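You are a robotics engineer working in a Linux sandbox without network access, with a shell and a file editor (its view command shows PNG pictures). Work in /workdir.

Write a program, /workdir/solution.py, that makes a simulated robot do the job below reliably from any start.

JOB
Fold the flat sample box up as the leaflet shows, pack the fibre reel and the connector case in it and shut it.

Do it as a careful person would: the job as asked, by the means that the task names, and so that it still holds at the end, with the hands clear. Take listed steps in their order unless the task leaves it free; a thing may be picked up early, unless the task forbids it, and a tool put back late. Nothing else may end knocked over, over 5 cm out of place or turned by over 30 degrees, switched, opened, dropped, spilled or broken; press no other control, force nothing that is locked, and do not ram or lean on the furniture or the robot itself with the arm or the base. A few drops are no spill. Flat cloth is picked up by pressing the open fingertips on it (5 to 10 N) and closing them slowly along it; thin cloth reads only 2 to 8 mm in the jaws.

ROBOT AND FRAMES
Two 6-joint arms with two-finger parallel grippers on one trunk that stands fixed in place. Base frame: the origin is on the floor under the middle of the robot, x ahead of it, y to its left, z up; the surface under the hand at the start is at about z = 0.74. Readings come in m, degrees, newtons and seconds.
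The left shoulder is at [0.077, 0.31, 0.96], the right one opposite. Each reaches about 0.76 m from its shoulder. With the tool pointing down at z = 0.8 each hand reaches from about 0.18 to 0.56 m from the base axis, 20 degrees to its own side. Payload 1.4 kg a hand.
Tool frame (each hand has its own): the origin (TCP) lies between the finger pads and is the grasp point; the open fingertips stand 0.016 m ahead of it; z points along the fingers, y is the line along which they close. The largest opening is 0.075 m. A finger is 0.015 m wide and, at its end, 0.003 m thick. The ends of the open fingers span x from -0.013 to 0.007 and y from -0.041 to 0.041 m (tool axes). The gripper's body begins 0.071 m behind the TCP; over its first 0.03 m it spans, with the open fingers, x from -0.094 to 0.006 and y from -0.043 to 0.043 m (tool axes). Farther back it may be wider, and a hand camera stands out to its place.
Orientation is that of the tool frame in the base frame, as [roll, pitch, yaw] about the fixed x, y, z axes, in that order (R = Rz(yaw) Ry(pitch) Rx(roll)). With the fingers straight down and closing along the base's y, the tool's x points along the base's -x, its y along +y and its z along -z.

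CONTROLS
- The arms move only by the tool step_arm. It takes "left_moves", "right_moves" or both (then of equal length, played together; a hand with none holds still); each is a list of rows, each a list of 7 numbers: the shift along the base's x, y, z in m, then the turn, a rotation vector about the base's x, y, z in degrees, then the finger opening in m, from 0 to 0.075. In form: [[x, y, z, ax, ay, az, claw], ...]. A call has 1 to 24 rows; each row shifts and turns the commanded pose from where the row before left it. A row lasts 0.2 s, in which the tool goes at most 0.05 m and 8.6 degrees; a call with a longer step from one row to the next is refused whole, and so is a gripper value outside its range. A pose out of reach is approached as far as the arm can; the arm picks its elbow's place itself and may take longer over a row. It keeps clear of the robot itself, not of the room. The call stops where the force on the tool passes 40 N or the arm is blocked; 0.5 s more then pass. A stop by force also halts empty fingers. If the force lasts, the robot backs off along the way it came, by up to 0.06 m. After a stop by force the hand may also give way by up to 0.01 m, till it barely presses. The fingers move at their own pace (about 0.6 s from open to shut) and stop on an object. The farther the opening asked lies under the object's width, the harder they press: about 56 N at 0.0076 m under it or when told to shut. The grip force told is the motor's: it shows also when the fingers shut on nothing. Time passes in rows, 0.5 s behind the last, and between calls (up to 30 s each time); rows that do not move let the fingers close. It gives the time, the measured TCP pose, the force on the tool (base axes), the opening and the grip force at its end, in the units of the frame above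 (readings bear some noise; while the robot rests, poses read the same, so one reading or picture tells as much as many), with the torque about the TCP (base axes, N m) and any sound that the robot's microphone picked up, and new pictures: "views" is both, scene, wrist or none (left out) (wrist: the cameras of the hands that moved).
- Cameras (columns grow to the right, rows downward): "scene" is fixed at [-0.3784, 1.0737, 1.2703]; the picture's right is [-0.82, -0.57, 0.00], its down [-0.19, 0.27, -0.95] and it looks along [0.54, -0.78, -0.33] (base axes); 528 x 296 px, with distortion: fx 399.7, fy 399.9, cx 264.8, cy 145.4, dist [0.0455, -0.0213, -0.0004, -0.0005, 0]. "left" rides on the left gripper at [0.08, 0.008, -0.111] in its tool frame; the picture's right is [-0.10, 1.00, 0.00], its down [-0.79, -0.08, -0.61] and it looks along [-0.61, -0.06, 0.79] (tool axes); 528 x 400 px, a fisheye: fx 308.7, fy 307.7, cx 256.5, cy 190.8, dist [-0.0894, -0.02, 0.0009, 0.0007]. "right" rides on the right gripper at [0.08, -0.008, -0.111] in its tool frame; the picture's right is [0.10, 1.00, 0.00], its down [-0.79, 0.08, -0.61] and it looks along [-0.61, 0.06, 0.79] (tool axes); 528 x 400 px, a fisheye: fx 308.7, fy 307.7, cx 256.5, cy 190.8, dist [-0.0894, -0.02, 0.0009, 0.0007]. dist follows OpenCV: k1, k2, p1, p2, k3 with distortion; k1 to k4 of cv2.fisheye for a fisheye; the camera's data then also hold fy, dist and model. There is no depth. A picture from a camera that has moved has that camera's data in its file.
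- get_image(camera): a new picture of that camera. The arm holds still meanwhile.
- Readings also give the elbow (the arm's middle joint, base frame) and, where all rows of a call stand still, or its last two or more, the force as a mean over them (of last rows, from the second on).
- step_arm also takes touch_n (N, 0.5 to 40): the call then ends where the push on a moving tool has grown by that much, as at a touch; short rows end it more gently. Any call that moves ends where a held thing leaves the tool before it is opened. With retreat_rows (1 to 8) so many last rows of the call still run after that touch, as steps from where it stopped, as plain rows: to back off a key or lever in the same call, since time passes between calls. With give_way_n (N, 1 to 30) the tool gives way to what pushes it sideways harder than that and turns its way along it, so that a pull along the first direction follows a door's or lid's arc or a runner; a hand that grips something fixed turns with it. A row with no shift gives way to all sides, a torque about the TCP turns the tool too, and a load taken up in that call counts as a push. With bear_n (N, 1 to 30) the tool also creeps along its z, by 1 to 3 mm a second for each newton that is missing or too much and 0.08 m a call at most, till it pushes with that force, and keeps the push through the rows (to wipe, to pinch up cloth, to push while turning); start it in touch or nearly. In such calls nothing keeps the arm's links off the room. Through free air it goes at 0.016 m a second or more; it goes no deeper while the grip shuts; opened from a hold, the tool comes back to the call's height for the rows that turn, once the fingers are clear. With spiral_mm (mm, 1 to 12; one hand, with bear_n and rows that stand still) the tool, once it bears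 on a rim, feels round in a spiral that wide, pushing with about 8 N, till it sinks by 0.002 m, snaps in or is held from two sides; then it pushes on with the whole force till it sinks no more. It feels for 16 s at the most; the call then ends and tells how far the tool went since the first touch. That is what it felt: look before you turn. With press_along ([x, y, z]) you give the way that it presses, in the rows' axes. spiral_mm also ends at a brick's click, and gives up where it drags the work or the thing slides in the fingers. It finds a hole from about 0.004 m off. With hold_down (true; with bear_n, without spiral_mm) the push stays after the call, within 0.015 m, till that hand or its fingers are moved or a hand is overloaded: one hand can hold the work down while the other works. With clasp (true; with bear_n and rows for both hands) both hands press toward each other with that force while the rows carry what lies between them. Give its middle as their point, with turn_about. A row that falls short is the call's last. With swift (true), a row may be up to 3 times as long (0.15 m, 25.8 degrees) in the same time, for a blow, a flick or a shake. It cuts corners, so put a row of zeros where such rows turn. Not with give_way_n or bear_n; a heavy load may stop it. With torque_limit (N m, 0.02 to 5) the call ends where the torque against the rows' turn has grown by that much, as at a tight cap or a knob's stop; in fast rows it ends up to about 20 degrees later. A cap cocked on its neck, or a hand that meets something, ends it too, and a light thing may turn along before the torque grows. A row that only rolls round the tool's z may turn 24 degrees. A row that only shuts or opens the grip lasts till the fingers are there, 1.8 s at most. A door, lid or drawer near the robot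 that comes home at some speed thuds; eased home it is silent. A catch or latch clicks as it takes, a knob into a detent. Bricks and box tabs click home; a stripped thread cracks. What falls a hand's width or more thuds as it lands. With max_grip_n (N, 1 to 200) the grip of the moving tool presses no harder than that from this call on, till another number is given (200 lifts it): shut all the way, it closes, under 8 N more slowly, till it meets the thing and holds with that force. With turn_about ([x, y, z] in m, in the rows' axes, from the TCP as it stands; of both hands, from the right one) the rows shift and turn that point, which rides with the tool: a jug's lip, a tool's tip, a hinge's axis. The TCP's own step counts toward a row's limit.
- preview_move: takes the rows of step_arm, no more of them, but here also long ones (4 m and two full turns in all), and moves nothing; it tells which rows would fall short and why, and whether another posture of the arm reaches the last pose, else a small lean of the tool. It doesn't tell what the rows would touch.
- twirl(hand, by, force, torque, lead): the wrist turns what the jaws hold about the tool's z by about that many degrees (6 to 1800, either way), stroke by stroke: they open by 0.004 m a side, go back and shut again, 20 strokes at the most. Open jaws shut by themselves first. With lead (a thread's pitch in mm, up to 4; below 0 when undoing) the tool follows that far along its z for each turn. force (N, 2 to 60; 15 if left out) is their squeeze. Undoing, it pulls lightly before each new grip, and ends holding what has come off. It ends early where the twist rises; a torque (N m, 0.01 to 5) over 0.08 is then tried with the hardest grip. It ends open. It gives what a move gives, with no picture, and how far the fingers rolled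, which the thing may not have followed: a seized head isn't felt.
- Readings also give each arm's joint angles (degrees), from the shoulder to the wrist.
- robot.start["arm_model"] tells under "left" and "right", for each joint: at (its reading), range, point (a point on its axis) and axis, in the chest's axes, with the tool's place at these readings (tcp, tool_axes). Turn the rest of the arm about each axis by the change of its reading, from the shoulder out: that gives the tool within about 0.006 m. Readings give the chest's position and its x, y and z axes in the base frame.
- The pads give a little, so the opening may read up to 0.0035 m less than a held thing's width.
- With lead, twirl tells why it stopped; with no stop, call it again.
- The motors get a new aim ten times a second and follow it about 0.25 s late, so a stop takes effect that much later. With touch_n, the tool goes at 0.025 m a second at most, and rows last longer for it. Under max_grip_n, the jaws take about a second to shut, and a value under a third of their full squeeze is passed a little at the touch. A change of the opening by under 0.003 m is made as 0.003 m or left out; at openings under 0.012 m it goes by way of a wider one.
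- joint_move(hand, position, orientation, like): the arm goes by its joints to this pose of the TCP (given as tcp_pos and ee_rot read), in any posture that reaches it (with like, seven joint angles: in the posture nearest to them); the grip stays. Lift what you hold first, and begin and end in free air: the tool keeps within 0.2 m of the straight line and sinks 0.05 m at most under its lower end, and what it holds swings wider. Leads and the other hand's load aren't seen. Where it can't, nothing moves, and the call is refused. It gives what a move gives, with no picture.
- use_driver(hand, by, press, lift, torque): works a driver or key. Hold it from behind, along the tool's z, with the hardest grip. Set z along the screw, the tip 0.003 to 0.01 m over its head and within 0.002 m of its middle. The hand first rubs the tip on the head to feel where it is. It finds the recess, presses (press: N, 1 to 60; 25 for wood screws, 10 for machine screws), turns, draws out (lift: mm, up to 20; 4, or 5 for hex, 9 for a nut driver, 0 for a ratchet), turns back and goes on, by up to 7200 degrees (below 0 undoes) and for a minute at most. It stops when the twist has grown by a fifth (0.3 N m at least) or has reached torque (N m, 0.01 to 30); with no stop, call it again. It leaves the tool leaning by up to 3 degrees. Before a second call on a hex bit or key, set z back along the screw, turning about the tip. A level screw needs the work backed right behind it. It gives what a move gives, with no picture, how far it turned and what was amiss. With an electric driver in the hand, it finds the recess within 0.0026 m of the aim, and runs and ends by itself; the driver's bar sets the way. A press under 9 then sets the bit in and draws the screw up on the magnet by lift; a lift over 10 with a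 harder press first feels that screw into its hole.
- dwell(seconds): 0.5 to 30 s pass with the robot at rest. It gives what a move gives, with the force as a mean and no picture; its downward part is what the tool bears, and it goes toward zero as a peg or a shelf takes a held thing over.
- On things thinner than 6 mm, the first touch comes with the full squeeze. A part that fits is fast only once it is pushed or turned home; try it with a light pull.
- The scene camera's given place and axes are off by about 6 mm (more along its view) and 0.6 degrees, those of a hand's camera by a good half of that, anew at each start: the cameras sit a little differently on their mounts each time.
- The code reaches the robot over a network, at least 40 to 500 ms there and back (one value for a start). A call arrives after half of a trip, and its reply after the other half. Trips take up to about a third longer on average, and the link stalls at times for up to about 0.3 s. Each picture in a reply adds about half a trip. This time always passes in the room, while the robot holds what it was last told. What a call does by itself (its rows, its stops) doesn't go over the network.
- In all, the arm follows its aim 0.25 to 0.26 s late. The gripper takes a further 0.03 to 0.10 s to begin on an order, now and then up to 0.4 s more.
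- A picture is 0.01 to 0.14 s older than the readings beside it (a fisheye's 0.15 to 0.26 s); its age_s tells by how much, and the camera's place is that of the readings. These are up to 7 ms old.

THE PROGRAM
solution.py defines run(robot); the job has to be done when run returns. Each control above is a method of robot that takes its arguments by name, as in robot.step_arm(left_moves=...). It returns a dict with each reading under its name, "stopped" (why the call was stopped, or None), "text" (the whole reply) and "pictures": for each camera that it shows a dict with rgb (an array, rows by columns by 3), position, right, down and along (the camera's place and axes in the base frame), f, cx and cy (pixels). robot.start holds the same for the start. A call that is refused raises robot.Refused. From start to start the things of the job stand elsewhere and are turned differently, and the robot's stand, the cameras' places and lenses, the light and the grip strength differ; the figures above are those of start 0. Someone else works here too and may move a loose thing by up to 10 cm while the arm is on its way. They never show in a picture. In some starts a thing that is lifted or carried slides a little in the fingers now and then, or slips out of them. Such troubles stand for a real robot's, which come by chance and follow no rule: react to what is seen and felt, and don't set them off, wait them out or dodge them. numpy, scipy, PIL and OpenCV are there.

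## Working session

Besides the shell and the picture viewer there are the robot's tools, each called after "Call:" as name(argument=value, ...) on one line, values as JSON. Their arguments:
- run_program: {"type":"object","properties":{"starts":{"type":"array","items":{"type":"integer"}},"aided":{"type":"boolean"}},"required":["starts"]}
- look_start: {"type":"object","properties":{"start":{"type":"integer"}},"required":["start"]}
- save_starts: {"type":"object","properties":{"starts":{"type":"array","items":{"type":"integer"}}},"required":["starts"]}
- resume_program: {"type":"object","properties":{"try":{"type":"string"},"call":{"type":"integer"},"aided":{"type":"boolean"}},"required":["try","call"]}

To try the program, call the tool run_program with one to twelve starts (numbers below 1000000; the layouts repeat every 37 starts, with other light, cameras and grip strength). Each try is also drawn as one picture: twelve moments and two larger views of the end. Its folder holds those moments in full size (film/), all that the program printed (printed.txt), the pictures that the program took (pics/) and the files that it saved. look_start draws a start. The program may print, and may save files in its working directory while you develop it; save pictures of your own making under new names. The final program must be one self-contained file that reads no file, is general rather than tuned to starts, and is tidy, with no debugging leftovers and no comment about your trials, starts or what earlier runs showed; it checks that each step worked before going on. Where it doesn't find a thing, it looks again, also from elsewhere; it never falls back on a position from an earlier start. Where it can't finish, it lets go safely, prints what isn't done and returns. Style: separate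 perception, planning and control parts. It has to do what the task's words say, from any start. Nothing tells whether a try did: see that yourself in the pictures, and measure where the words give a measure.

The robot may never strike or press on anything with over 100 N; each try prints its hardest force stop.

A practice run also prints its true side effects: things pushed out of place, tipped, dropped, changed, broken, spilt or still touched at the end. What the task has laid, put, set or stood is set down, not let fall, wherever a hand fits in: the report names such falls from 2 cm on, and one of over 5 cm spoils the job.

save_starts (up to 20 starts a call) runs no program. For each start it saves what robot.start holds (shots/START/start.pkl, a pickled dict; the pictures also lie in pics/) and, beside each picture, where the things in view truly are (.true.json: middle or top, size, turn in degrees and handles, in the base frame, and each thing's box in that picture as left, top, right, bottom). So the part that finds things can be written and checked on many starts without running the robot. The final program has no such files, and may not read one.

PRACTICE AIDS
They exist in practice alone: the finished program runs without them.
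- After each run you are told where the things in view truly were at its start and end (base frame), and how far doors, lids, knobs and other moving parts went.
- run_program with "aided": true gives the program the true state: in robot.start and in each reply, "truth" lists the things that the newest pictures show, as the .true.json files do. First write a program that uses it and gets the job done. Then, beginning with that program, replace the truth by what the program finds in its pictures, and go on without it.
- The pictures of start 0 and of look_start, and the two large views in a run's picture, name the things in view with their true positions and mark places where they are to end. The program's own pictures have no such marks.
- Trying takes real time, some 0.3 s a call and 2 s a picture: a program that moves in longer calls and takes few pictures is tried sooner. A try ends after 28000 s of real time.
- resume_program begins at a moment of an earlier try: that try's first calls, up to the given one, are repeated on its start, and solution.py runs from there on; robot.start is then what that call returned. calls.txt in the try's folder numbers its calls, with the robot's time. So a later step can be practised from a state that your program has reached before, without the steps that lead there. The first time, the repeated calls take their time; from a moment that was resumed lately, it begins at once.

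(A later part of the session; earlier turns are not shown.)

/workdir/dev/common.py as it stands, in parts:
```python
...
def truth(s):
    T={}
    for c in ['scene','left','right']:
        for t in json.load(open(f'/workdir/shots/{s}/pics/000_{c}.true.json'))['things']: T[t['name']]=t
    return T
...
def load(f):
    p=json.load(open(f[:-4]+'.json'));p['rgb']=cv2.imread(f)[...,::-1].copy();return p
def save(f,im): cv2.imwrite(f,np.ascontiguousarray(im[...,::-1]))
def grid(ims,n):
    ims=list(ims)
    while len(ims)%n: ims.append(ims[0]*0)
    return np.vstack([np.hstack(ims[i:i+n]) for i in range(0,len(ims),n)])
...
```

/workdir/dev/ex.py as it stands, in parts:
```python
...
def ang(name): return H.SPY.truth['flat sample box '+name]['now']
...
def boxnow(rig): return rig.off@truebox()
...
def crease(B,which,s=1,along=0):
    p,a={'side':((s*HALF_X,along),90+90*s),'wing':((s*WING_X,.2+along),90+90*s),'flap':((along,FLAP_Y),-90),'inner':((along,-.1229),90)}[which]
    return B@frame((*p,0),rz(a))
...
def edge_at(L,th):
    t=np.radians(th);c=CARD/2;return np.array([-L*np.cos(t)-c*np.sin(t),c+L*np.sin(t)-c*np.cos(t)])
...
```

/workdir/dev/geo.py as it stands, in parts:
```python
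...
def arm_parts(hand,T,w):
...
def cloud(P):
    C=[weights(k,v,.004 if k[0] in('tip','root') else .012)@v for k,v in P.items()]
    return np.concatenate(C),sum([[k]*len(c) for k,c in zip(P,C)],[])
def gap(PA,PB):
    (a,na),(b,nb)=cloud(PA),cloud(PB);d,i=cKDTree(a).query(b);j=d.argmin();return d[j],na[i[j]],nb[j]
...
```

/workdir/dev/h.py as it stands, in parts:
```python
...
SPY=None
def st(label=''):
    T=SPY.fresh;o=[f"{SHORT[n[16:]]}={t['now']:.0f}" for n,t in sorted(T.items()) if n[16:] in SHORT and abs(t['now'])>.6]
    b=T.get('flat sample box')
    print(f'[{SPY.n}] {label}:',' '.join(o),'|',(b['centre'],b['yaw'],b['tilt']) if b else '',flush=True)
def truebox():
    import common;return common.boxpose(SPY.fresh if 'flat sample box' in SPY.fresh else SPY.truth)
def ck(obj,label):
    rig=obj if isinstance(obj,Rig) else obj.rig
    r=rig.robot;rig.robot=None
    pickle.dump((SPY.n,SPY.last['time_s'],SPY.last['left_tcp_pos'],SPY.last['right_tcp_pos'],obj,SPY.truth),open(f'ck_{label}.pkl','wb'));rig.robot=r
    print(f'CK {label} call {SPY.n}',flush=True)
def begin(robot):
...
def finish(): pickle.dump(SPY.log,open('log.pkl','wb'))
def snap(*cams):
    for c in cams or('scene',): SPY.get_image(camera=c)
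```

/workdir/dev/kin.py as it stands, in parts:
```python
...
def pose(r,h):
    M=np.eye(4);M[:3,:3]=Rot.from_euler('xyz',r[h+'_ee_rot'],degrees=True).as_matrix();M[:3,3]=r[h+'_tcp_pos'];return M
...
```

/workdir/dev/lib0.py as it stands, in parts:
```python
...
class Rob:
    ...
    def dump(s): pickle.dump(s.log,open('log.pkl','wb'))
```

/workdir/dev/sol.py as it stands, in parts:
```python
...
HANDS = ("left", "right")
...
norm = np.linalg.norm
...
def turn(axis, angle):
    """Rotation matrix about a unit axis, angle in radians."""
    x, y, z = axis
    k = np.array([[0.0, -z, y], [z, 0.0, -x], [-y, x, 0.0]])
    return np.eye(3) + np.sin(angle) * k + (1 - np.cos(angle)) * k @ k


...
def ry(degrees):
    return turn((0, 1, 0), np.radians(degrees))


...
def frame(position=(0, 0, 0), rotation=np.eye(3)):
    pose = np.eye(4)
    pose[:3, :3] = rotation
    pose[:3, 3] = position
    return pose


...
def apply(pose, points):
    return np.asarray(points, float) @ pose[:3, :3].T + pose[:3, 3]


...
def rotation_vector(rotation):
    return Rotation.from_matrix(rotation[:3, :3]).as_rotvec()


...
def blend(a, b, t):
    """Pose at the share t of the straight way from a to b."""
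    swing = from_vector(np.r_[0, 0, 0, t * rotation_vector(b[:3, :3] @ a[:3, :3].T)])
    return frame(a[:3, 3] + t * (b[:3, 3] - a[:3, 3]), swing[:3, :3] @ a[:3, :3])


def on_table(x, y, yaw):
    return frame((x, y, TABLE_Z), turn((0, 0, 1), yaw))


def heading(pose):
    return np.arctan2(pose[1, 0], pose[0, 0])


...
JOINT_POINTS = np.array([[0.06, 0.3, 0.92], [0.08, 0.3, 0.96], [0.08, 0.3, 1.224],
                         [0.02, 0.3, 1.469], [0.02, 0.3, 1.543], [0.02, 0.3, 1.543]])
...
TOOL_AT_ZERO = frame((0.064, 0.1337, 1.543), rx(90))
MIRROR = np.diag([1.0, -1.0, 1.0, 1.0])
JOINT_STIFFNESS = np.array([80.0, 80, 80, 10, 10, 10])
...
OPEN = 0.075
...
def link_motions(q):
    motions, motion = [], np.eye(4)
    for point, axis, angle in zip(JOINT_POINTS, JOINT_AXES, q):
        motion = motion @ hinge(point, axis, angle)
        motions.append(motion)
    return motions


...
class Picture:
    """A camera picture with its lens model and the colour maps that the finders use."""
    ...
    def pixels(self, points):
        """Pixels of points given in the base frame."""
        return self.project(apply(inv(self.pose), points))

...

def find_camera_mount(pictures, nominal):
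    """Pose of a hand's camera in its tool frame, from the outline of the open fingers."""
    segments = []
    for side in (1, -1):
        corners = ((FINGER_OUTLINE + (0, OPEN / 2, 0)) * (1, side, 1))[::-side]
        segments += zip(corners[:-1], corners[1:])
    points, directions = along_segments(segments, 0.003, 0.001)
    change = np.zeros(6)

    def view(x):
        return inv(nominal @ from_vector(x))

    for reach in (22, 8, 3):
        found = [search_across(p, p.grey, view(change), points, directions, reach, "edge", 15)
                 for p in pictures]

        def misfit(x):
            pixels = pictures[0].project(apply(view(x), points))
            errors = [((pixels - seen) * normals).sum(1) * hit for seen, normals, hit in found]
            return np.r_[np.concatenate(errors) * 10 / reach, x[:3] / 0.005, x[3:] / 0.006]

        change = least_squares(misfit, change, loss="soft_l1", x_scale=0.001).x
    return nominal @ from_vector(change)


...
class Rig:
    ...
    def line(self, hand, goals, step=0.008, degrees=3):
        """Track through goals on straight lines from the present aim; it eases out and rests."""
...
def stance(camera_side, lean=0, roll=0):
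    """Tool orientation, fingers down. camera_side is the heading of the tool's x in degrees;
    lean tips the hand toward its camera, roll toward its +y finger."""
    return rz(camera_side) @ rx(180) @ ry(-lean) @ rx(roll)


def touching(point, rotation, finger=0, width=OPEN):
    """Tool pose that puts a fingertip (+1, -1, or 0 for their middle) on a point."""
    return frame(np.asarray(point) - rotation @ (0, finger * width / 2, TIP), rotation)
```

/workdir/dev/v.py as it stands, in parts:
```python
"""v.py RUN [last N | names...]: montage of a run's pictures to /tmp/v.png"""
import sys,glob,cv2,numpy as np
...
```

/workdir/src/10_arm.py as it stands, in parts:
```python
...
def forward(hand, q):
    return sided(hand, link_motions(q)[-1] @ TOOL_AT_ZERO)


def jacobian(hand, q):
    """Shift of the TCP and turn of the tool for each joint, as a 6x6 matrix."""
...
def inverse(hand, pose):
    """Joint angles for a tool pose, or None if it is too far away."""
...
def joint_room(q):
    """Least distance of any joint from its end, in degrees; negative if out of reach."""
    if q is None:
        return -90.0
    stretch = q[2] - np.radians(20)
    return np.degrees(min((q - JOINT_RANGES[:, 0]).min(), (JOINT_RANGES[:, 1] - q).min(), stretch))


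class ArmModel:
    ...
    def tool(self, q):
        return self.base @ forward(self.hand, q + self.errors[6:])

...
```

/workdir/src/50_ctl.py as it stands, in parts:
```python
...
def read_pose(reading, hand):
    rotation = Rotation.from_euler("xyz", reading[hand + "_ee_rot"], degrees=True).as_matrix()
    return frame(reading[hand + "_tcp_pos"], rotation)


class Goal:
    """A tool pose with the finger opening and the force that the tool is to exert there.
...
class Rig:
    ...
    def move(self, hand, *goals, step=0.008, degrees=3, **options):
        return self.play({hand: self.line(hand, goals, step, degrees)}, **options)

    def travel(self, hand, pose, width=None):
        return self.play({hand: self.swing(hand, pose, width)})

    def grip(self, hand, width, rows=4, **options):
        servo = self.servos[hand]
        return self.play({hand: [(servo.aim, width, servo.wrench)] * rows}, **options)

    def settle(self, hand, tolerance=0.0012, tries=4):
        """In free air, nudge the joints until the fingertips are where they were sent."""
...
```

```bash
cd /workdir && cat > /tmp/c.py <<'EOF'
import sys,pickle,glob,re; sys.path.insert(0,'/workdir/dev')
from geo import *
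from collections import defaultdict,Counter
D=pickle.load(open('/workdir/runs/025_start1/guard.pkl','rb'));S=[];why=Counter();G=defaultdict(list)
for P,w,t in D:
    f={}
    for l in t.split('\n'):
        m=re.match(r'(\w+) hand would fall short.*?\(row (\d+): ([^;]*); short by ([\d.]+) m',l)
        if m: f[m[1]]=(int(m[2]),m[3],float(m[4]))
    if not f: why['ok']+=1;S.append((P,w,22,None));continue
    h=min(f,key=lambda h:f[h][0]);k,y,s=f[h];why[y]+=1
    if 'other arm' not in y or k==1: continue
    S.append((P,w,k-1,h))
    A=[arm_parts(x,blend(*P[x],(k-1.5)/22),w[i]) for i,x in enumerate(HANDS)]
    g,a,b=gap(*A);nm=lambda a:a[0] if isinstance(a,tuple) else a
    G[tuple(sorted((nm(a),nm(b))))].append(round(g*1000))
print(why)
for k,v in sorted(G.items()): print(k,sorted(v))
pickle.dump(S,open('/workdir/dev/guard_samples.pkl','wb'))
print([round(gap(*[arm_parts(x,P[x][1],w[i]) for i,x in enumerate(HANDS)])[0]*1000) for P,w,k,h in S if h is None])
EOF
python3 /tmp/c.py
```

```text
Counter({'ok': 141, 'the arm would meet the other arm': 91, "the arm would meet the robot's body": 28})
('barrel', 'cam') [1, 1, 1, 1, 1, 2, 2, 2]
('barrel', 'plate') [2]
('barrel', 'stalk') [2]
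('cam', 'cam') [1, 2, 2]
('cam', 'j5') [0, 1, 1, 1, 1, 1]
('cam', 'plate') [1]
('cam', 'stalk') [2]
('j4', 'j5') [24]
('j5', 'j5') [2, 3, 6, 15, 19, 19, 23, 27]
('j5', 'plate') [17, 30]
('plate', 'plate') [1, 1, 1, 1, 1, 2, 2, 2, 2, 2, 2, 2, 3, 3, 3, 3, 4, 5, 6, 7, 8, 22]
('plate', 'root') [0, 0, 0, 1, 1, 1, 1, 1, 1, 1, 1, 2, 2, 3, 6, 9, 16, 17]
('plate', 'stalk') [1, 2]
('root', 'root') [0, 0, 0, 0, 0, 0, 0, 0, 0, 0, 1, 1, 1, 1, 1]
('stalk', 'stalk') [1]
('tip', 'tip') [0]
[0, 1, 0, 1, 0, 0, 0, 0, 0, 0, 0, 0, 0, 0, 0, 0, 1, 0, 0, 0, 0, 0, 1, 0, 0, 0, 0, 1, 0, 0, 0, 0, 1, 0, 0, 0, 0, 1, 0, 1, 0, 0, 0, 0, 0, 0, 1, 0, 1, 1, 0, 1, 0, 0, 0, 0, 0, 1, 0, 0, 1, 0, 0, 0, 0, 0, 0, 0, 0, 0, 1, 1, 0, 0, 0, 0, 1, 0, 0, 0, 0, 0, 0, 0, 0, 0, 0, 0, 1, 1, 0, 0, 0, 0, 0, 0, 0, 0, 1, 0, 0, 1, 0, 1, 0, 0, 0, 0, 0, 0, 1, 0, 0, 0, 0, 0, 0, 1, 0, 0, 0, 1, 1, 1, 1, 1, 0, 1, 0, 0, 0, 0, 0, 0, 0, 0, 0, 0, 0, 1, 0]
```

```bash
cd /workdir && cat > /tmp/d.py <<'EOF'
import sys,pickle,glob,re; sys.path.insert(0,'/workdir/dev')
from geo import *
S=pickle.load(open('/workdir/dev/guard_samples.pkl','rb'))
names=['root','plate','cam','barrel','j5','l4','j4','fore']
def parts(h,T,w):
    P=arm_parts(h,T,w);return {n:cloud({k:v for k,v in P.items() if k==n or k[0]==n})[0] for n in names}
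def mat(P,w,t):
    A,B=[parts(x,blend(*P[x],t),w[i]) for i,x in enumerate(HANDS)];TA={n:cKDTree(A[n]) for n in names}
    M=np.array([[TA[a].query(B[b])[0].min() for b in names] for a in names])*1000;return np.minimum(M,M.T)
ok=np.array([mat(P,w,(k-1)/22 if h else 1) for P,w,k,h in S]);bad=np.array([mat(P,w,k/22) for P,w,k,h in S if h])
print(names);m=ok.min(0);print(m.round());print(np.sort(ok,0)[3].round())
print(np.sort((bad-m).reshape(len(bad),-1)[:,(m>3).ravel()].min(1)).round())
EOF
python3 /tmp/d.py
```

```text
['root', 'plate', 'cam', 'barrel', 'j5', 'l4', 'j4', 'fore']
[[  0.   0.  22.   0.  33.  49.  80. 105.]
 [  0.   0.   1.   0.   1.  15.  50.  67.]
 [ 22.   1.   1.   1.   0.   1.   6.  21.]
 [  0.   0.   1.   0.   0.   0.   0.   2.]
 [ 33.   1.   0.   0.   0.   0.   1.   0.]
 [ 49.  15.   1.   0.   0.   1.   0.   0.]
 [ 80.  50.   6.   0.   1.   0.   1.   0.]
 [105.  67.  21.   2.   0.   0.   0.   0.]]
[[  0.   0.  26.   1.  35.  54.  89. 107.]
 [  0.   0.   1.   0.   2.  19.  55.  75.]
 [ 26.   1.   1.   1.   1.   2.  14.  33.]
 [  1.   0.   1.   1.   0.   1.   1.   5.]
 [ 35.   2.   1.   0.   1.   0.   1.   2.]
 [ 54.  19.   2.   1.   0.   1.   1.   1.]
 [ 89.  55.  14.   1.   1.   1.   1.   1.]
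 [107.  75.  33.   5.   2.   1.   1.   1.]]
[-5. -1.  1.  4.  7.  8.  8.  9. 11. 11. 12. 12. 13. 13. 13. 15. 16. 16.
 16. 17. 18. 18. 18. 20. 20. 20. 20. 21. 23. 23. 23. 23. 23. 23. 23. 23.
 24. 24. 24. 24. 25. 25. 26. 26. 26. 27. 27. 27. 28. 29. 30. 30. 30. 30.
 30. 30. 31. 31. 31. 32. 32. 33. 33. 35. 35. 35. 36. 37. 37. 37. 38. 39.
 39. 40. 41. 44. 44. 44. 45. 45. 45. 47. 47. 47. 48. 51. 52. 52. 53. 56.
 57.]
```

```bash
cd /workdir && cat > /tmp/e.py <<'EOF'
import sys,pickle,glob,re; sys.path.insert(0,'/workdir/dev')
from collections import Counter
D=pickle.load(open('/workdir/runs/025_start1/guard.pkl','rb'));c=Counter()
for P,w,t in D:
    c[tuple(re.findall(r'(left|right) hand would fall short[^(]*\(row \d+: ([^;]*)',t))]+=1
for k,v in c.items(): print(v,k)
EOF
python3 /tmp/e.py
cat > solution.py <<'EOF'
import sys; sys.path.insert(0,'/workdir/dev')
from ex import *
def run(robot):
    rng=np.random.default_rng(1);rig=Rig(robot);out=[]
    def row(a,b,w): return [float(v) for v in(*(b[:3,3]-a[:3,3]),*np.degrees(rotation_vector(b@inv(a))),w)]
    def orient(az,s):
        t=np.radians(rng.uniform(0,40));a=az+np.pi*(s<0)+rng.normal()*1.2
        return turn((-np.sin(a),np.cos(a),0),t)@stance(s*rng.uniform(20,260))
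    rig.travel('right',frame((.3,-.38,.95),stance(180)));n=0
    while n<16:
        c=np.array([rng.uniform(.32,.42),rng.uniform(0,.08),.85]);TL=frame(c,orient(np.pi/2,1));wl=rng.choice([0,OPEN])
        if joint_room(inverse('left',TL))<8: continue
        if not rig.travel('left',TL,wl): continue
        n+=1;m=0
        while m<30:
            az=np.radians(rng.uniform(20,160));u=np.array([np.cos(az),np.sin(az),0]);R=orient(az,-1);z=rng.uniform(-.04,.04)
            P=[frame(c-u*d+(0,0,z),R) for d in(.28,0)]
            if min(joint_room(inverse('right',T)) for T in P)<4: continue
            m+=1;T0=rig.servos['right'].command
            r=robot.preview_move(right_moves=[row(T0,P[0],OPEN)]+[row(P[0],blend(*P,1/23),OPEN)]*23)
            out.append((read_pose(rig.reading,'left'),rig.servos['left'].command,wl,P,r['text']))
    pickle.dump(out,open('guard.pkl','wb'))
EOF
```

```text
66 (('left', 'the arm would meet the other arm'), ('right', 'the arm would meet the other arm'))
141 ()
6 (('left', 'the arm would meet the other arm'), ('right', "the arm would meet the robot's body"))
21 (('left', 'the arm would meet the other arm'),)
4 (('right', 'the arm would meet the other arm'),)
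8 (('right', "the arm would meet the robot's body"),)
13 (('left', "the arm would meet the robot's body"),)
1 (('left', "the arm would meet the robot's body"), ('right', 'the arm would meet the other arm'))
```

Call:
run_program(starts=[1], aided=true)

```text
start 1: the program ran to its end; ended at 108 s after 499 calls; force stops 0; side effects: none; picture: runs/026_start1/film.png
truly, at the start (base frame, m): flat sample box middle [0.434, 0.067, 0.741], turned -3.0 degrees; fibre reel middle [0.481, -0.137, 0.753], turned -35.0 degrees; flat sample box inside top [0.435, 0.068, 0.743], turned -3.0 degrees; connector case middle [0.465, -0.249, 0.752], turned 51.0 degrees; flat sample box left side middle [0.326, 0.072, 0.741], turned to 0.0 degrees (shut 90.0, open 0.0); flat sample box left back ear middle [0.332, 0.17, 0.741], turned to 0.0 degrees (shut 90.0, open 0.0); flat sample box back wall middle [0.44, 0.165, 0.741], turned to -0.0 degrees (shut 90.0, open 0.0); flat sample box left front ear middle [0.321, -0.028, 0.741], turned to -0.0 degrees (shut 90.0, open 0.0); flat sample box left lid wing middle [0.347, 0.266, 0.741], turned to 0.0 degrees (shut 90.0, open 0.0); flat sample box front wall middle [0.429, -0.032, 0.741], turned to -0.0 degrees (shut 90.0, open 0.0); flat sample box lid middle [0.445, 0.258, 0.741], turned to 0.0 degrees (shut 90.0, open 0.0); flat sample box wall top middle [0.428, -0.056, 0.741], turned to -0.0 degrees (shut 90.0, open 0.0); flat sample box inner wall middle [0.427, -0.081, 0.741], turned to 0.0 degrees (shut 90.0, open 0.0); flat sample box right side middle [0.542, 0.061, 0.741], turned to 0.0 degrees (shut 90.0, open 0.0); flat sample box right back ear middle [0.547, 0.158, 0.741], turned to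 0.0 degrees (shut 90.0, open 0.0); flat sample box lid flap middle [0.449, 0.346, 0.741], turned to 0.0 degrees (shut 90.0, open 0.0)
truly, at the end (base frame, m): flat sample box middle [0.434, 0.067, 0.741], turned -3.0 degrees; fibre reel middle [0.481, -0.137, 0.753], turned -35.0 degrees; flat sample box inside top [0.435, 0.068, 0.743], turned -3.0 degrees; connector case middle [0.465, -0.249, 0.752], turned 51.0 degrees; flat sample box left front ear middle [0.321, -0.028, 0.741], turned to -0.0 degrees (shut 90.0, open 0.0); flat sample box left side middle [0.326, 0.072, 0.741], turned to 0.0 degrees (shut 90.0, open 0.0); flat sample box front wall middle [0.429, -0.032, 0.741], turned to -0.0 degrees (shut 90.0, open 0.0); flat sample box wall top middle [0.428, -0.056, 0.741], turned to -0.0 degrees (shut 90.0, open 0.0); flat sample box inner wall middle [0.427, -0.081, 0.741], turned to 0.0 degrees (shut 90.0, open 0.0); flat sample box left back ear middle [0.332, 0.17, 0.741], turned to 0.0 degrees (shut 90.0, open 0.0); flat sample box back wall middle [0.44, 0.165, 0.741], turned to -0.0 degrees (shut 90.0, open 0.0); flat sample box right front ear middle [0.537, -0.039, 0.741], turned to -0.0 degrees (shut 90.0, open 0.0); flat sample box right side middle [0.542, 0.061, 0.741], turned to 0.0 degrees (shut 90.0, open 0.0); flat sample box left lid wing middle [0.347, 0.266, 0.741], turned to 0.0 degrees (shut 90.0, open 0.0); flat sample box right back ear middle [0.547, 0.158, 0.741], turned to 0.0 degrees (shut 90.0, open 0.0); flat sample box lid middle [0.445, 0.258, 0.741], turned to 0.0 degrees (shut 90.0, open 0.0)
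truly, parts that move: flat sample box left side turns from 90 (shut) to 0 (open) degrees: 0 at the start, 0 to 0 on the way, 0 at the end; flat sample box left back ear turns from 90 (shut) to 0 (open) degrees: 0 at the start, 0 to 0 on the way, 0 at the end; flat sample box back wall turns from 90 (shut) to 0 (open) degrees: -0 at the start, -0 to -0 on the way, -0 at the end; flat sample box left front ear turns from 90 (shut) to 0 (open) degrees: -0 at the start, -0 to -0 on the way, -0 at the end; flat sample box left lid wing turns from 90 (shut) to 0 (open) degrees: 0 at the start, 0 to 0 on the way, 0 at the end; flat sample box front wall turns from 90 (shut) to 0 (open) degrees: -0 at the start, -0 to -0 on the way, -0 at the end; flat sample box lid turns from 90 (shut) to 0 (open) degrees: 0 at the start, 0 to 0 on the way, 0 at the end; flat sample box wall top turns from 90 (shut) to 0 (open) degrees: -0 at the start, -0 to -0 on the way, -0 at the end
```

```bash
cd /workdir && cat > /tmp/d.py <<'EOF'
import sys,pickle,glob,re; sys.path.insert(0,'/workdir/dev')
from geo import *
from collections import Counter,defaultdict
D=pickle.load(open('/workdir/runs/026_start1/guard.pkl','rb'));S=[];why=Counter();G=defaultdict(list)
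for TL,TC,wl,P,t in D:
    m=re.match(r'(\w+) hand would fall short.*?\(row (\d+): ([^;]*); short by ([\d.]+) m',t)
    if not m: why['ok']+=1;S.append((TL,wl,P[1],False));continue
    k=int(m[2]);why[m[3],k==1]+=1
    if k==1 or 'other' not in m[3]: continue
    s=(k-1)/23-float(m[4])/.28;T=blend(*P,s);S.append((TL,wl,T,True,float(m[4])))
    g,a,b=gap(arm_parts('left',TL,wl),arm_parts('right',T,OPEN));nm=lambda a:a[0] if isinstance(a,tuple) else a
    G[tuple(sorted((nm(a),nm(b))))].append(round(g*1000))
print(why,Counter(s[4] for s in S if s[3]))
for k,v in sorted(G.items()): print(k,sorted(v))
pickle.dump(S,open('/workdir/dev/guard_samples.pkl','wb'))
EOF
python3 /tmp/d.py
```

```text
Counter({('the arm would meet the other arm', False): 272, ("the arm would meet the robot's body", True): 169, 'ok': 38, ("the arm would meet the robot's body", False): 1}) Counter({0.006: 31, 0.012: 30, 0.013: 28, 0.005: 24, 0.008: 23, 0.007: 20, 0.01: 19, 0.004: 18, 0.011: 18, 0.009: 18, 0.003: 18, 0.014: 15, 0.015: 7, 0.016: 3})
('barrel', 'cam') [0, 1, 1, 2, 2]
('barrel', 'j5') [31]
('barrel', 'plate') [1, 17]
('barrel', 'root') [0, 0, 1, 1, 1]
('cam', 'cam') [2]
('cam', 'j5') [0, 1, 1, 1, 1, 2, 2, 3, 4, 6]
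('cam', 'plate') [1, 1, 2, 2, 2, 2, 3]
('cam', 'root') [1]
('j4', 'j5') [19, 19, 19, 19, 21, 21, 25, 26]
('j5', 'j5') [14, 18, 18, 18, 19, 20, 20, 20, 21, 21, 21, 21, 21, 22, 24, 24, 24]
('j5', 'plate') [0, 8, 11, 11, 11, 13, 16, 18, 19, 22, 26]
('j5', 'root') [10, 31]
('plate', 'plate') [1, 1, 1, 1, 1, 1, 1, 1, 1, 1, 1, 1, 1, 2, 2, 2, 2, 2, 2, 2, 2, 2, 2, 2, 2, 2, 2, 3, 3, 3, 3, 3, 3, 4, 4, 4, 5, 5, 6, 7, 7, 9, 9, 9, 9, 10, 10, 11, 12, 12, 12, 16, 19, 22]
('plate', 'root') [0, 0, 0, 0, 0, 0, 0, 0, 0, 1, 1, 1, 1, 1, 1, 1, 1, 1, 1, 1, 1, 1, 1, 1, 1, 1, 1, 1, 1, 1, 1, 1, 1, 1, 1, 1, 1, 1, 1, 1, 1, 1, 1, 1, 1, 1, 1, 1, 1, 1, 1, 1, 1, 1, 1, 1, 1, 1, 1, 1, 1, 2, 2, 2, 2, 2, 2, 2, 3, 3, 3, 3, 3, 3, 4, 4, 6, 6, 8, 9, 11, 17, 17, 18, 19]
('plate', 'stalk') [1, 3, 15]
('plate', 'tip') [1, 1, 1, 1]
('root', 'root') [0, 0, 0, 0, 0, 0, 0, 0, 0, 0, 0, 0, 0, 0, 0, 0, 0, 0, 0, 0, 0, 0, 0, 0, 0, 0, 1, 1, 1, 1, 1, 1, 1, 1, 1, 1, 1, 1, 1, 1, 11]
('root', 'stalk') [2]
('root', 'tip') [0, 0, 0, 0, 0, 0, 0, 0, 0, 0, 0, 2]
('tip', 'tip') [0, 0]
```

```bash
cd /workdir && cat > /tmp/f.py <<'EOF'
import sys,pickle; sys.path.insert(0,'/workdir/dev')
from sol import *
np.set_printoptions(suppress=True,precision=4,linewidth=160)
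S=pickle.load(open('/workdir/dev/guard_samples.pkl','rb'))
def frames(h,T):
    M=link_motions(inverse(h,T));m=np.eye(4) if h=='left' else MIRROR
    return [m@M[5]@TOOL_AT_ZERO,m@M[4],m@M[3],m@M[2]]
FL=np.array([frames('left',s[0]) for s in S]);FR=np.array([frames('right',s[2]) for s in S]);hit=np.array([s[3] for s in S])
def segd(a,b,c,d):
    u,v,w=b-a,d-c,a-c;A,B,C,D,E=[(p*q).sum(-1) for p,q in((u,u),(u,v),(v,v),(u,w),(v,w))]
    s=np.clip((B*E-C*D)/(A*C-B*B+1e-12),0,1);t=np.clip((B*s+E)/(C+1e-12),0,1);s=np.clip((B*t-D)/(A+1e-12),0,1)
    return norm(w+s[...,None]*u-t[...,None]*v,axis=-1)
def fit(link,x0):
    x0=np.array(x0,float).ravel()
    def clear(x,arg=False):
        x=x.reshape(-1,7);E=lambda F,p:np.einsum('nkij,kj->nki',F[:,link,:3,:3],p)+F[:,link,:3,3]
        D=segd(E(FL,x[:,:3])[:,:,None],E(FL,x[:,3:6])[:,:,None],E(FR,x[:,:3])[:,None],E(FR,x[:,3:6])[:,None])-x[:,6,None]-x[:,6]
        D=D.reshape(len(D),-1);return D.argmin(1) if arg else D.min(1)
    f=lambda x:np.r_[np.where(hit,clear(x),np.minimum(clear(x),0)),(x-x0)*.02]
    r=least_squares(f,x0,loss='soft_l1',f_scale=.003,x_scale=.01);e=r.fun[:len(S)]
    print(r.x.reshape(-1,7));print('rms',e[hit].std(),np.percentile(e[hit],[1,5,50,95,99]),e[~hit].min(),np.bincount(clear(r.x,True)[hit],minlength=len(link)**2).reshape(len(link),-1))
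J=JOINT_POINTS
fit([0,2,3],[(-.044,0,-.07,-.044,0,-.166,.05),(*J[3],*J[4],.05),(*J[2],*J[3],.05)])
fit([0,0,2,3],[(-.044,0,-.07,-.044,0,-.166,.04),(-.044,-.02,-.07,-.044,.02,-.07,.04),(*J[3],*J[4],.05),(*J[2],*J[3],.05)])
fit([0,0,0,2,2,3],[(-.044,0,-.07,-.044,0,-.166,.04),(-.07,-.03,-.07,-.07,.03,-.07,.03),(-.02,-.03,-.07,-.02,.03,-.07,.03),(*J[3],*J[4],.04),(*(J[4]+(.03,0,0)),*(J[4]-(.06,0,0)),.04),(*J[2],*J[3],.05)])
EOF
python3 /tmp/f.py
```

```text
Traceback (most recent call last):
  File "/tmp/f.py", line 23, in <module>
    fit([0,2,3],[(-.044,0,-.07,-.044,0,-.166,.05),(*J[3],*J[4],.05),(*J[2],*J[3],.05)])
    ~~~^^^^^^^^^^^^^^^^^^^^^^^^^^^^^^^^^^^^^^^^^^^^^^^^^^^^^^^^^^^^^^^^^^^^^^^^^^^^^^^^
  File "/tmp/f.py", line 20, in fit
    r=least_squares(f,x0,loss='soft_l1',f_scale=.003,x_scale=.01);e=r.fun[:len(S)]
  File "/tmp/f.py", line 19, in <lambda>
    f=lambda x:np.r_[np.where(hit,clear(x),np.minimum(clear(x),0)),(x-x0)*.02]
                                  ~~~~~^^^
  File "/tmp/f.py", line 17, in clear
    D=segd(E(FL,x[:,:3])[:,:,None],E(FL,x[:,3:6])[:,:,None],E(FR,x[:,:3])[:,None],E(FR,x[:,3:6])[:,None])-x[:,6,None]-x[:,6]
           ~^^^^^^^^^^^^
  File "/tmp/f.py", line 16, in <lambda>
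    x=x.reshape(-1,7);E=lambda F,p:np.einsum('nkij,kj->nki',F[:,link,:3,:3],p)+F[:,link,:3,3]
                                   ~~~~~~~~~~~~~~~~~~~~~~~~~~~~~~~~~~~~~~~~~~~^~~~~~~~~~~~~~~
ValueError: operands could not be broadcast together with shapes (310,3,3) (3,310,3) 
```

```bash
cd /workdir && sed -i 's/F\[:,link,:3,:3\],p)+F\[:,link,:3,3\]/F[:,link][...,:3,:3],p)+F[:,link][...,:3,3]/' /tmp/f.py && python3 /tmp/f.py
```

```text
[[-0.0282  0.0251 -0.0558 -0.0695  0.0287 -0.175   0.0326]
 [ 0.0539  0.2665  1.4041  0.0087  0.2894  1.5394  0.0557]
 [ 0.0564  0.1669  1.2524 -0.0584  0.3026  1.4426  0.0184]]
rms 0.012502643722838016 [-0.0158 -0.0119 -0.0001  0.0227  0.0497] -0.0299915048472651 [[ 11   4   0]
 [ 20 217  17]
 [  0   2   1]]
[[ 0.0108  0.0026 -0.0604 -0.0624  0.0253 -0.1637  0.0152]
 [-0.0344 -0.0185 -0.0708 -0.0589  0.0853 -0.0675  0.0045]
 [ 0.0519  0.268   1.4831 -0.0124  0.2848  1.5426  0.0402]
 [ 0.1023  0.1462  1.2532 -0.0566  0.227   1.4986  0.0029]]
rms 0.008730305864959433 [-0.017  -0.0094 -0.0001  0.0159  0.028 ] -0.00935222354832817 [[  1   2   0   0]
 [  6   3   0   0]
 [  0   5 169  25]
 [  0   0   8  53]]
[[-0.0319 -0.0275 -0.1677 -0.1065 -0.0585 -0.166  -0.0398]
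 [-0.1001 -0.1668 -0.121  -0.2023  0.0535 -0.1012 -0.019 ]
 [ 0.1108 -0.0251 -0.1436  0.1008  0.0654 -0.1739 -0.0131]
 [-0.0422  0.3324  1.466   0.0077  0.2805  1.4796  0.0313]
 [ 0.0557  0.289   1.5495 -0.0571  0.2903  1.5436  0.0232]
 [ 0.1012  0.2643  1.2303  0.0253  0.2908  1.5583  0.0228]]
rms 0.004971805247428338 [-0.0095 -0.0068 -0.      0.0086  0.0113] -0.002622275584084153 [[ 0  0  0  0  0  0]
 [ 0  0  0  3 10  7]
 [ 0  0  0  0  4  0]
 [ 0  6  0  3 17  0]
 [ 0  7  7 13 94 18]
 [ 0 10  3 12 49  9]]
```

```bash
cd /workdir
cat > /tmp/g.py <<'EOF'
import sys,pickle; sys.path.insert(0,'/workdir/dev')
from sol import *
import common
ims=[];c=.004
for s in range(37):
    S=pickle.load(open(f'/workdir/shots/{s}/start.pkl','rb'));p=Picture(S['pictures']['scene']);T=common.truth(s)
    g=np.stack(np.meshgrid(np.arange(.85,0,-c),np.arange(.7,-.5,-c),[.74],indexing='ij'),-1)[:,:,0]
    uv=p.pixels(g).astype(np.float32);im=cv2.remap(p.rgb,uv[...,0],uv[...,1],cv2.INTER_LINEAR)
    px=lambda q:(int((.7-q[1])/c),int((.85-q[0])/c))
    for x in(.1,.2,.3): cv2.line(im,px((x,.7)),px((x,-.5)),(0,255,0),1)
    cv2.line(im,px((0,0)),px((.85,0)),(0,255,0),1)
    for n,col in(('fibre reel',(255,255,0)),('connector case',(0,0,255))):
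        if n in T: cv2.circle(im,px(T[n]['centre']),9,col,1)
    if 'leaflet' in T:
        t=T['leaflet'];a=np.radians(t['yaw']);u=np.array([np.cos(a),np.sin(a),0]);v=np.array([-u[1],u[0],0]);sz=t['size']
        if s<2: print(t)
        cv2.polylines(im,[np.array([px(t['centre']+i*u*sz[0]/2+j*v*sz[1]/2) for i,j in((1,1),(1,-1),(-1,-1),(-1,1))])],True,(255,0,0))
    cv2.putText(im,str(s),(3,16),0,.6,(255,0,0),2);ims.append(im)
common.save('/tmp/v.png',common.grid(ims[:36],6))
EOF
python3 /tmp/g.py
```

```text
{'name': 'leaflet', 'centre': [0.651, -0.016, 0.873], 'size': [0.42, 0.193, 0.265], 'yaw': -94.0, 'tilt': 0, 'foot_top_z': [0.74, 1.005], 'box': [218, 213, 497, 442]}
```

View /tmp/v.png

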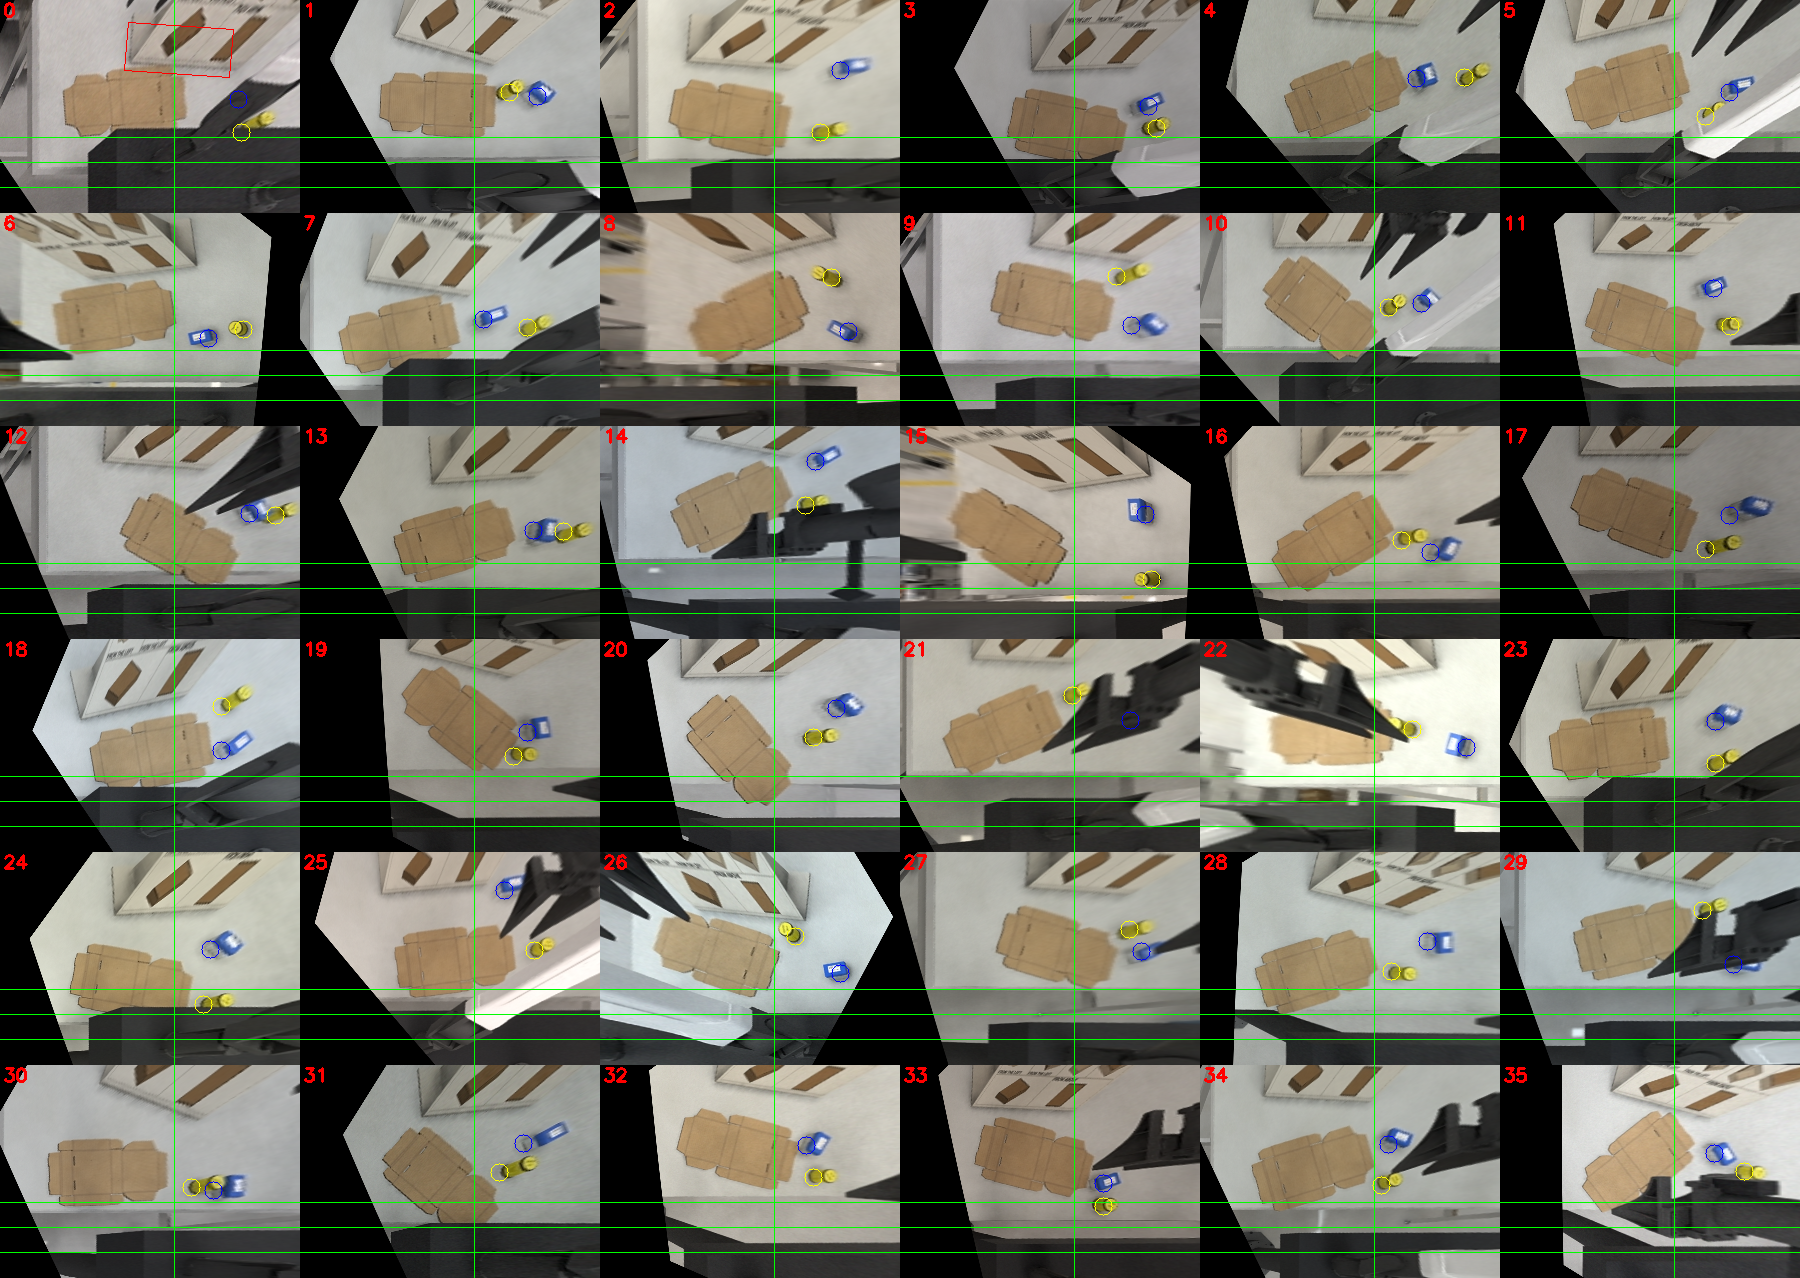

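```bash
cd /workdir && cat > /tmp/a.py <<'EOF'
import sys; sys.path.insert(0,'/workdir/dev')
from geo import *
from ex import crease
B=on_table(.424,.067,np.radians(-2))
def cmd(h,T,F):
    q=inverse(h,T);return forward(h,q+jacobian(h,q).T@Goal(T,force=F).wrench/JOINT_STIFFNESS)
W=('barrel','j5','j4','l4','fore','plate')
for Yw in(.02,.05):
 c=crease(B,'side',-1,Yw)
 for x,z in((.03,.02),):
  TL=c@touching((x,0,z),ry(-15)@stance(90),0,0);A=arm_parts('left',TL,0)
  for X,Y in((.0,-.02),(.02,-.03),(.0,-.05)):
    for cam,lean,roll in((180,0,-30),(180,15,-35),(200,20,-30),(-120,35,0),(160,0,-40)):
        TR=B@touching((X,Y,.003),stance(cam,lean,roll),0,0);Bc=arm_parts('right',cmd('right',TR,(0,0,-18)),0)
        print(Yw,X,Y,cam,lean,roll,round(joint_room(inverse('right',TR))),np.round(gap(A,arm_parts('right',TR,0))[0],3),np.round(gap({k:A[k] for k in W},{k:Bc[k] for k in W})[0],3))
EOF
python3 /tmp/a.py
```

```text
0.02 0.0 -0.02 180 0 -30 59 0.001 0.035
0.02 0.0 -0.02 180 15 -35 68 0.002 0.024
0.02 0.0 -0.02 200 20 -30 65 0.003 0.021
0.02 0.0 -0.02 -120 35 0 73 0.001 0.002
0.02 0.0 -0.02 160 0 -40 57 0.002 0.041
0.02 0.02 -0.03 180 0 -30 54 0.003 0.054
0.02 0.02 -0.03 180 15 -35 67 0.005 0.041
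0.02 0.02 -0.03 200 20 -30 63 0.016 0.038
0.02 0.02 -0.03 -120 35 0 72 0.002 0.002
0.02 0.02 -0.03 160 0 -40 60 0.003 0.056
0.02 0.0 -0.05 180 0 -30 63 0.015 0.052
0.02 0.0 -0.05 180 15 -35 66 0.003 0.047
0.02 0.0 -0.05 200 20 -30 63 0.004 0.043
0.02 0.0 -0.05 -120 35 0 68 0.001 0.003
0.02 0.0 -0.05 160 0 -40 61 0.002 0.064
0.05 0.0 -0.02 180 0 -30 59 0.015 0.058
0.05 0.0 -0.02 180 15 -35 68 0.003 0.049
0.05 0.0 -0.02 200 20 -30 65 0.004 0.045
0.05 0.0 -0.02 -120 35 0 73 0.001 0.004
0.05 0.0 -0.02 160 0 -40 57 0.002 0.069
0.05 0.02 -0.03 180 0 -30 54 0.025 0.067
0.05 0.02 -0.03 180 15 -35 67 0.02 0.066
0.05 0.02 -0.03 200 20 -30 63 0.019 0.063
0.05 0.02 -0.03 -120 35 0 72 0.003 0.011
0.05 0.02 -0.03 160 0 -40 60 0.004 0.083
0.05 0.0 -0.05 180 0 -30 63 0.028 0.068
0.05 0.0 -0.05 180 15 -35 66 0.021 0.074
0.05 0.0 -0.05 200 20 -30 63 0.022 0.067
0.05 0.0 -0.05 -120 35 0 68 0.002 0.023
0.05 0.0 -0.05 160 0 -40 61 0.024 0.087
```

```bash
cd /workdir && cat >> dev/ex.py <<'EOF'
def felt(rig,h,C=np.eye(4),at=(0,0,TIP)):
    s=rig.servos[h];J=jacobian(h,s.q);r=rig.tool(h)[:3,:3]@at;Jp=J[:3]+np.cross(J[3:].T,r).T;w=1/(FRICTION_BAND*JOINT_STIFFNESS)
    return (C[:3,:3].T@np.linalg.lstsq(Jp.T*w[:,None],s.strain*JOINT_STIFFNESS*w,rcond=None)[0]).round(1)
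def pose3():
    B=truebox();return np.r_[B[:2,3]*1000,np.degrees(heading(B))].round(1),H.SPY.truth['flat sample box']['tilt']
EOF
cat > solution.py <<'EOF'
import sys; sys.path.insert(0,'/workdir/dev')
from ex import *
def run(robot):
    spy,rig,label=begin(robot)
    try:
        h='left';n='left side';L=.043;c=crease(boxnow(rig),'side',-1,.05);R=ry(-15)@stance(90)
        K=np.array([0,.003,TIP]);P=lambda x,z:c@frame(np.array((x,0,z))-R@K,R)
        s=lambda l:print(l,f"{ang(n):.1f}",(apply(inv(c)@rig.tool(h),K)*1000).round(1),felt(rig,h,c),felt(rig,'right',c),*pose3())
        rig.travel(h,P(-L-.005,.04),0)
        B=boxnow(rig);T=lambda z:B@touching((0,-.05,z),stance(180,0,-30),0,0)
        rig.travel('right',T(.06),0);rig.move('right',T(.01));rig.move('right',T(.003),Goal(T(.003),force=(0,0,-18)),step=.005);s('held')
        rig.move(h,P(-L-.005,.008),step=.005);rig.settle(h,.0015,3)
        rig.move(h,P(-L-.005,0.001),Goal(P(-L-.005,0.001),force=(0,0,-3)),step=.003);s('down')
        rig.move(h,Goal(P(-L,0.001),force=c[:3,0]*4),step=.002);rig.grip(h,0,2);s('in')
        for th in(12,18,25,35,45,55,65,75,85,95,105,115,125,135,145,155,145,130,115,100,85,70):
            t=np.radians(th);e=edge_at(L,th);sl=np.interp(th,(7,40,80),(.004,.007,.008));u=np.radians(min(75,max(th-0,0)))
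            r=L-sl;p=e-sl*np.array([np.sin(np.radians(-6)),1]) if th<84 else edge_at(r,th)
            a=np.radians(min(25,90-th));F=c[:3,:3]@(np.cos(a),0,np.sin(a))*np.interp(th,(12,45),(4,3))
            rig.move(h,Goal(P(*p),force=F),step=.002);rig.grip(h,0,1);s(f'{th} {(p*1000).round()}')
            if th==155: snap('scene','left','right')
        rig.move(h,Goal(P(-L-.01,.07)));st('after');ck(rig,'swept')
    finally: finish()
EOF
```

```text
(no output)
```

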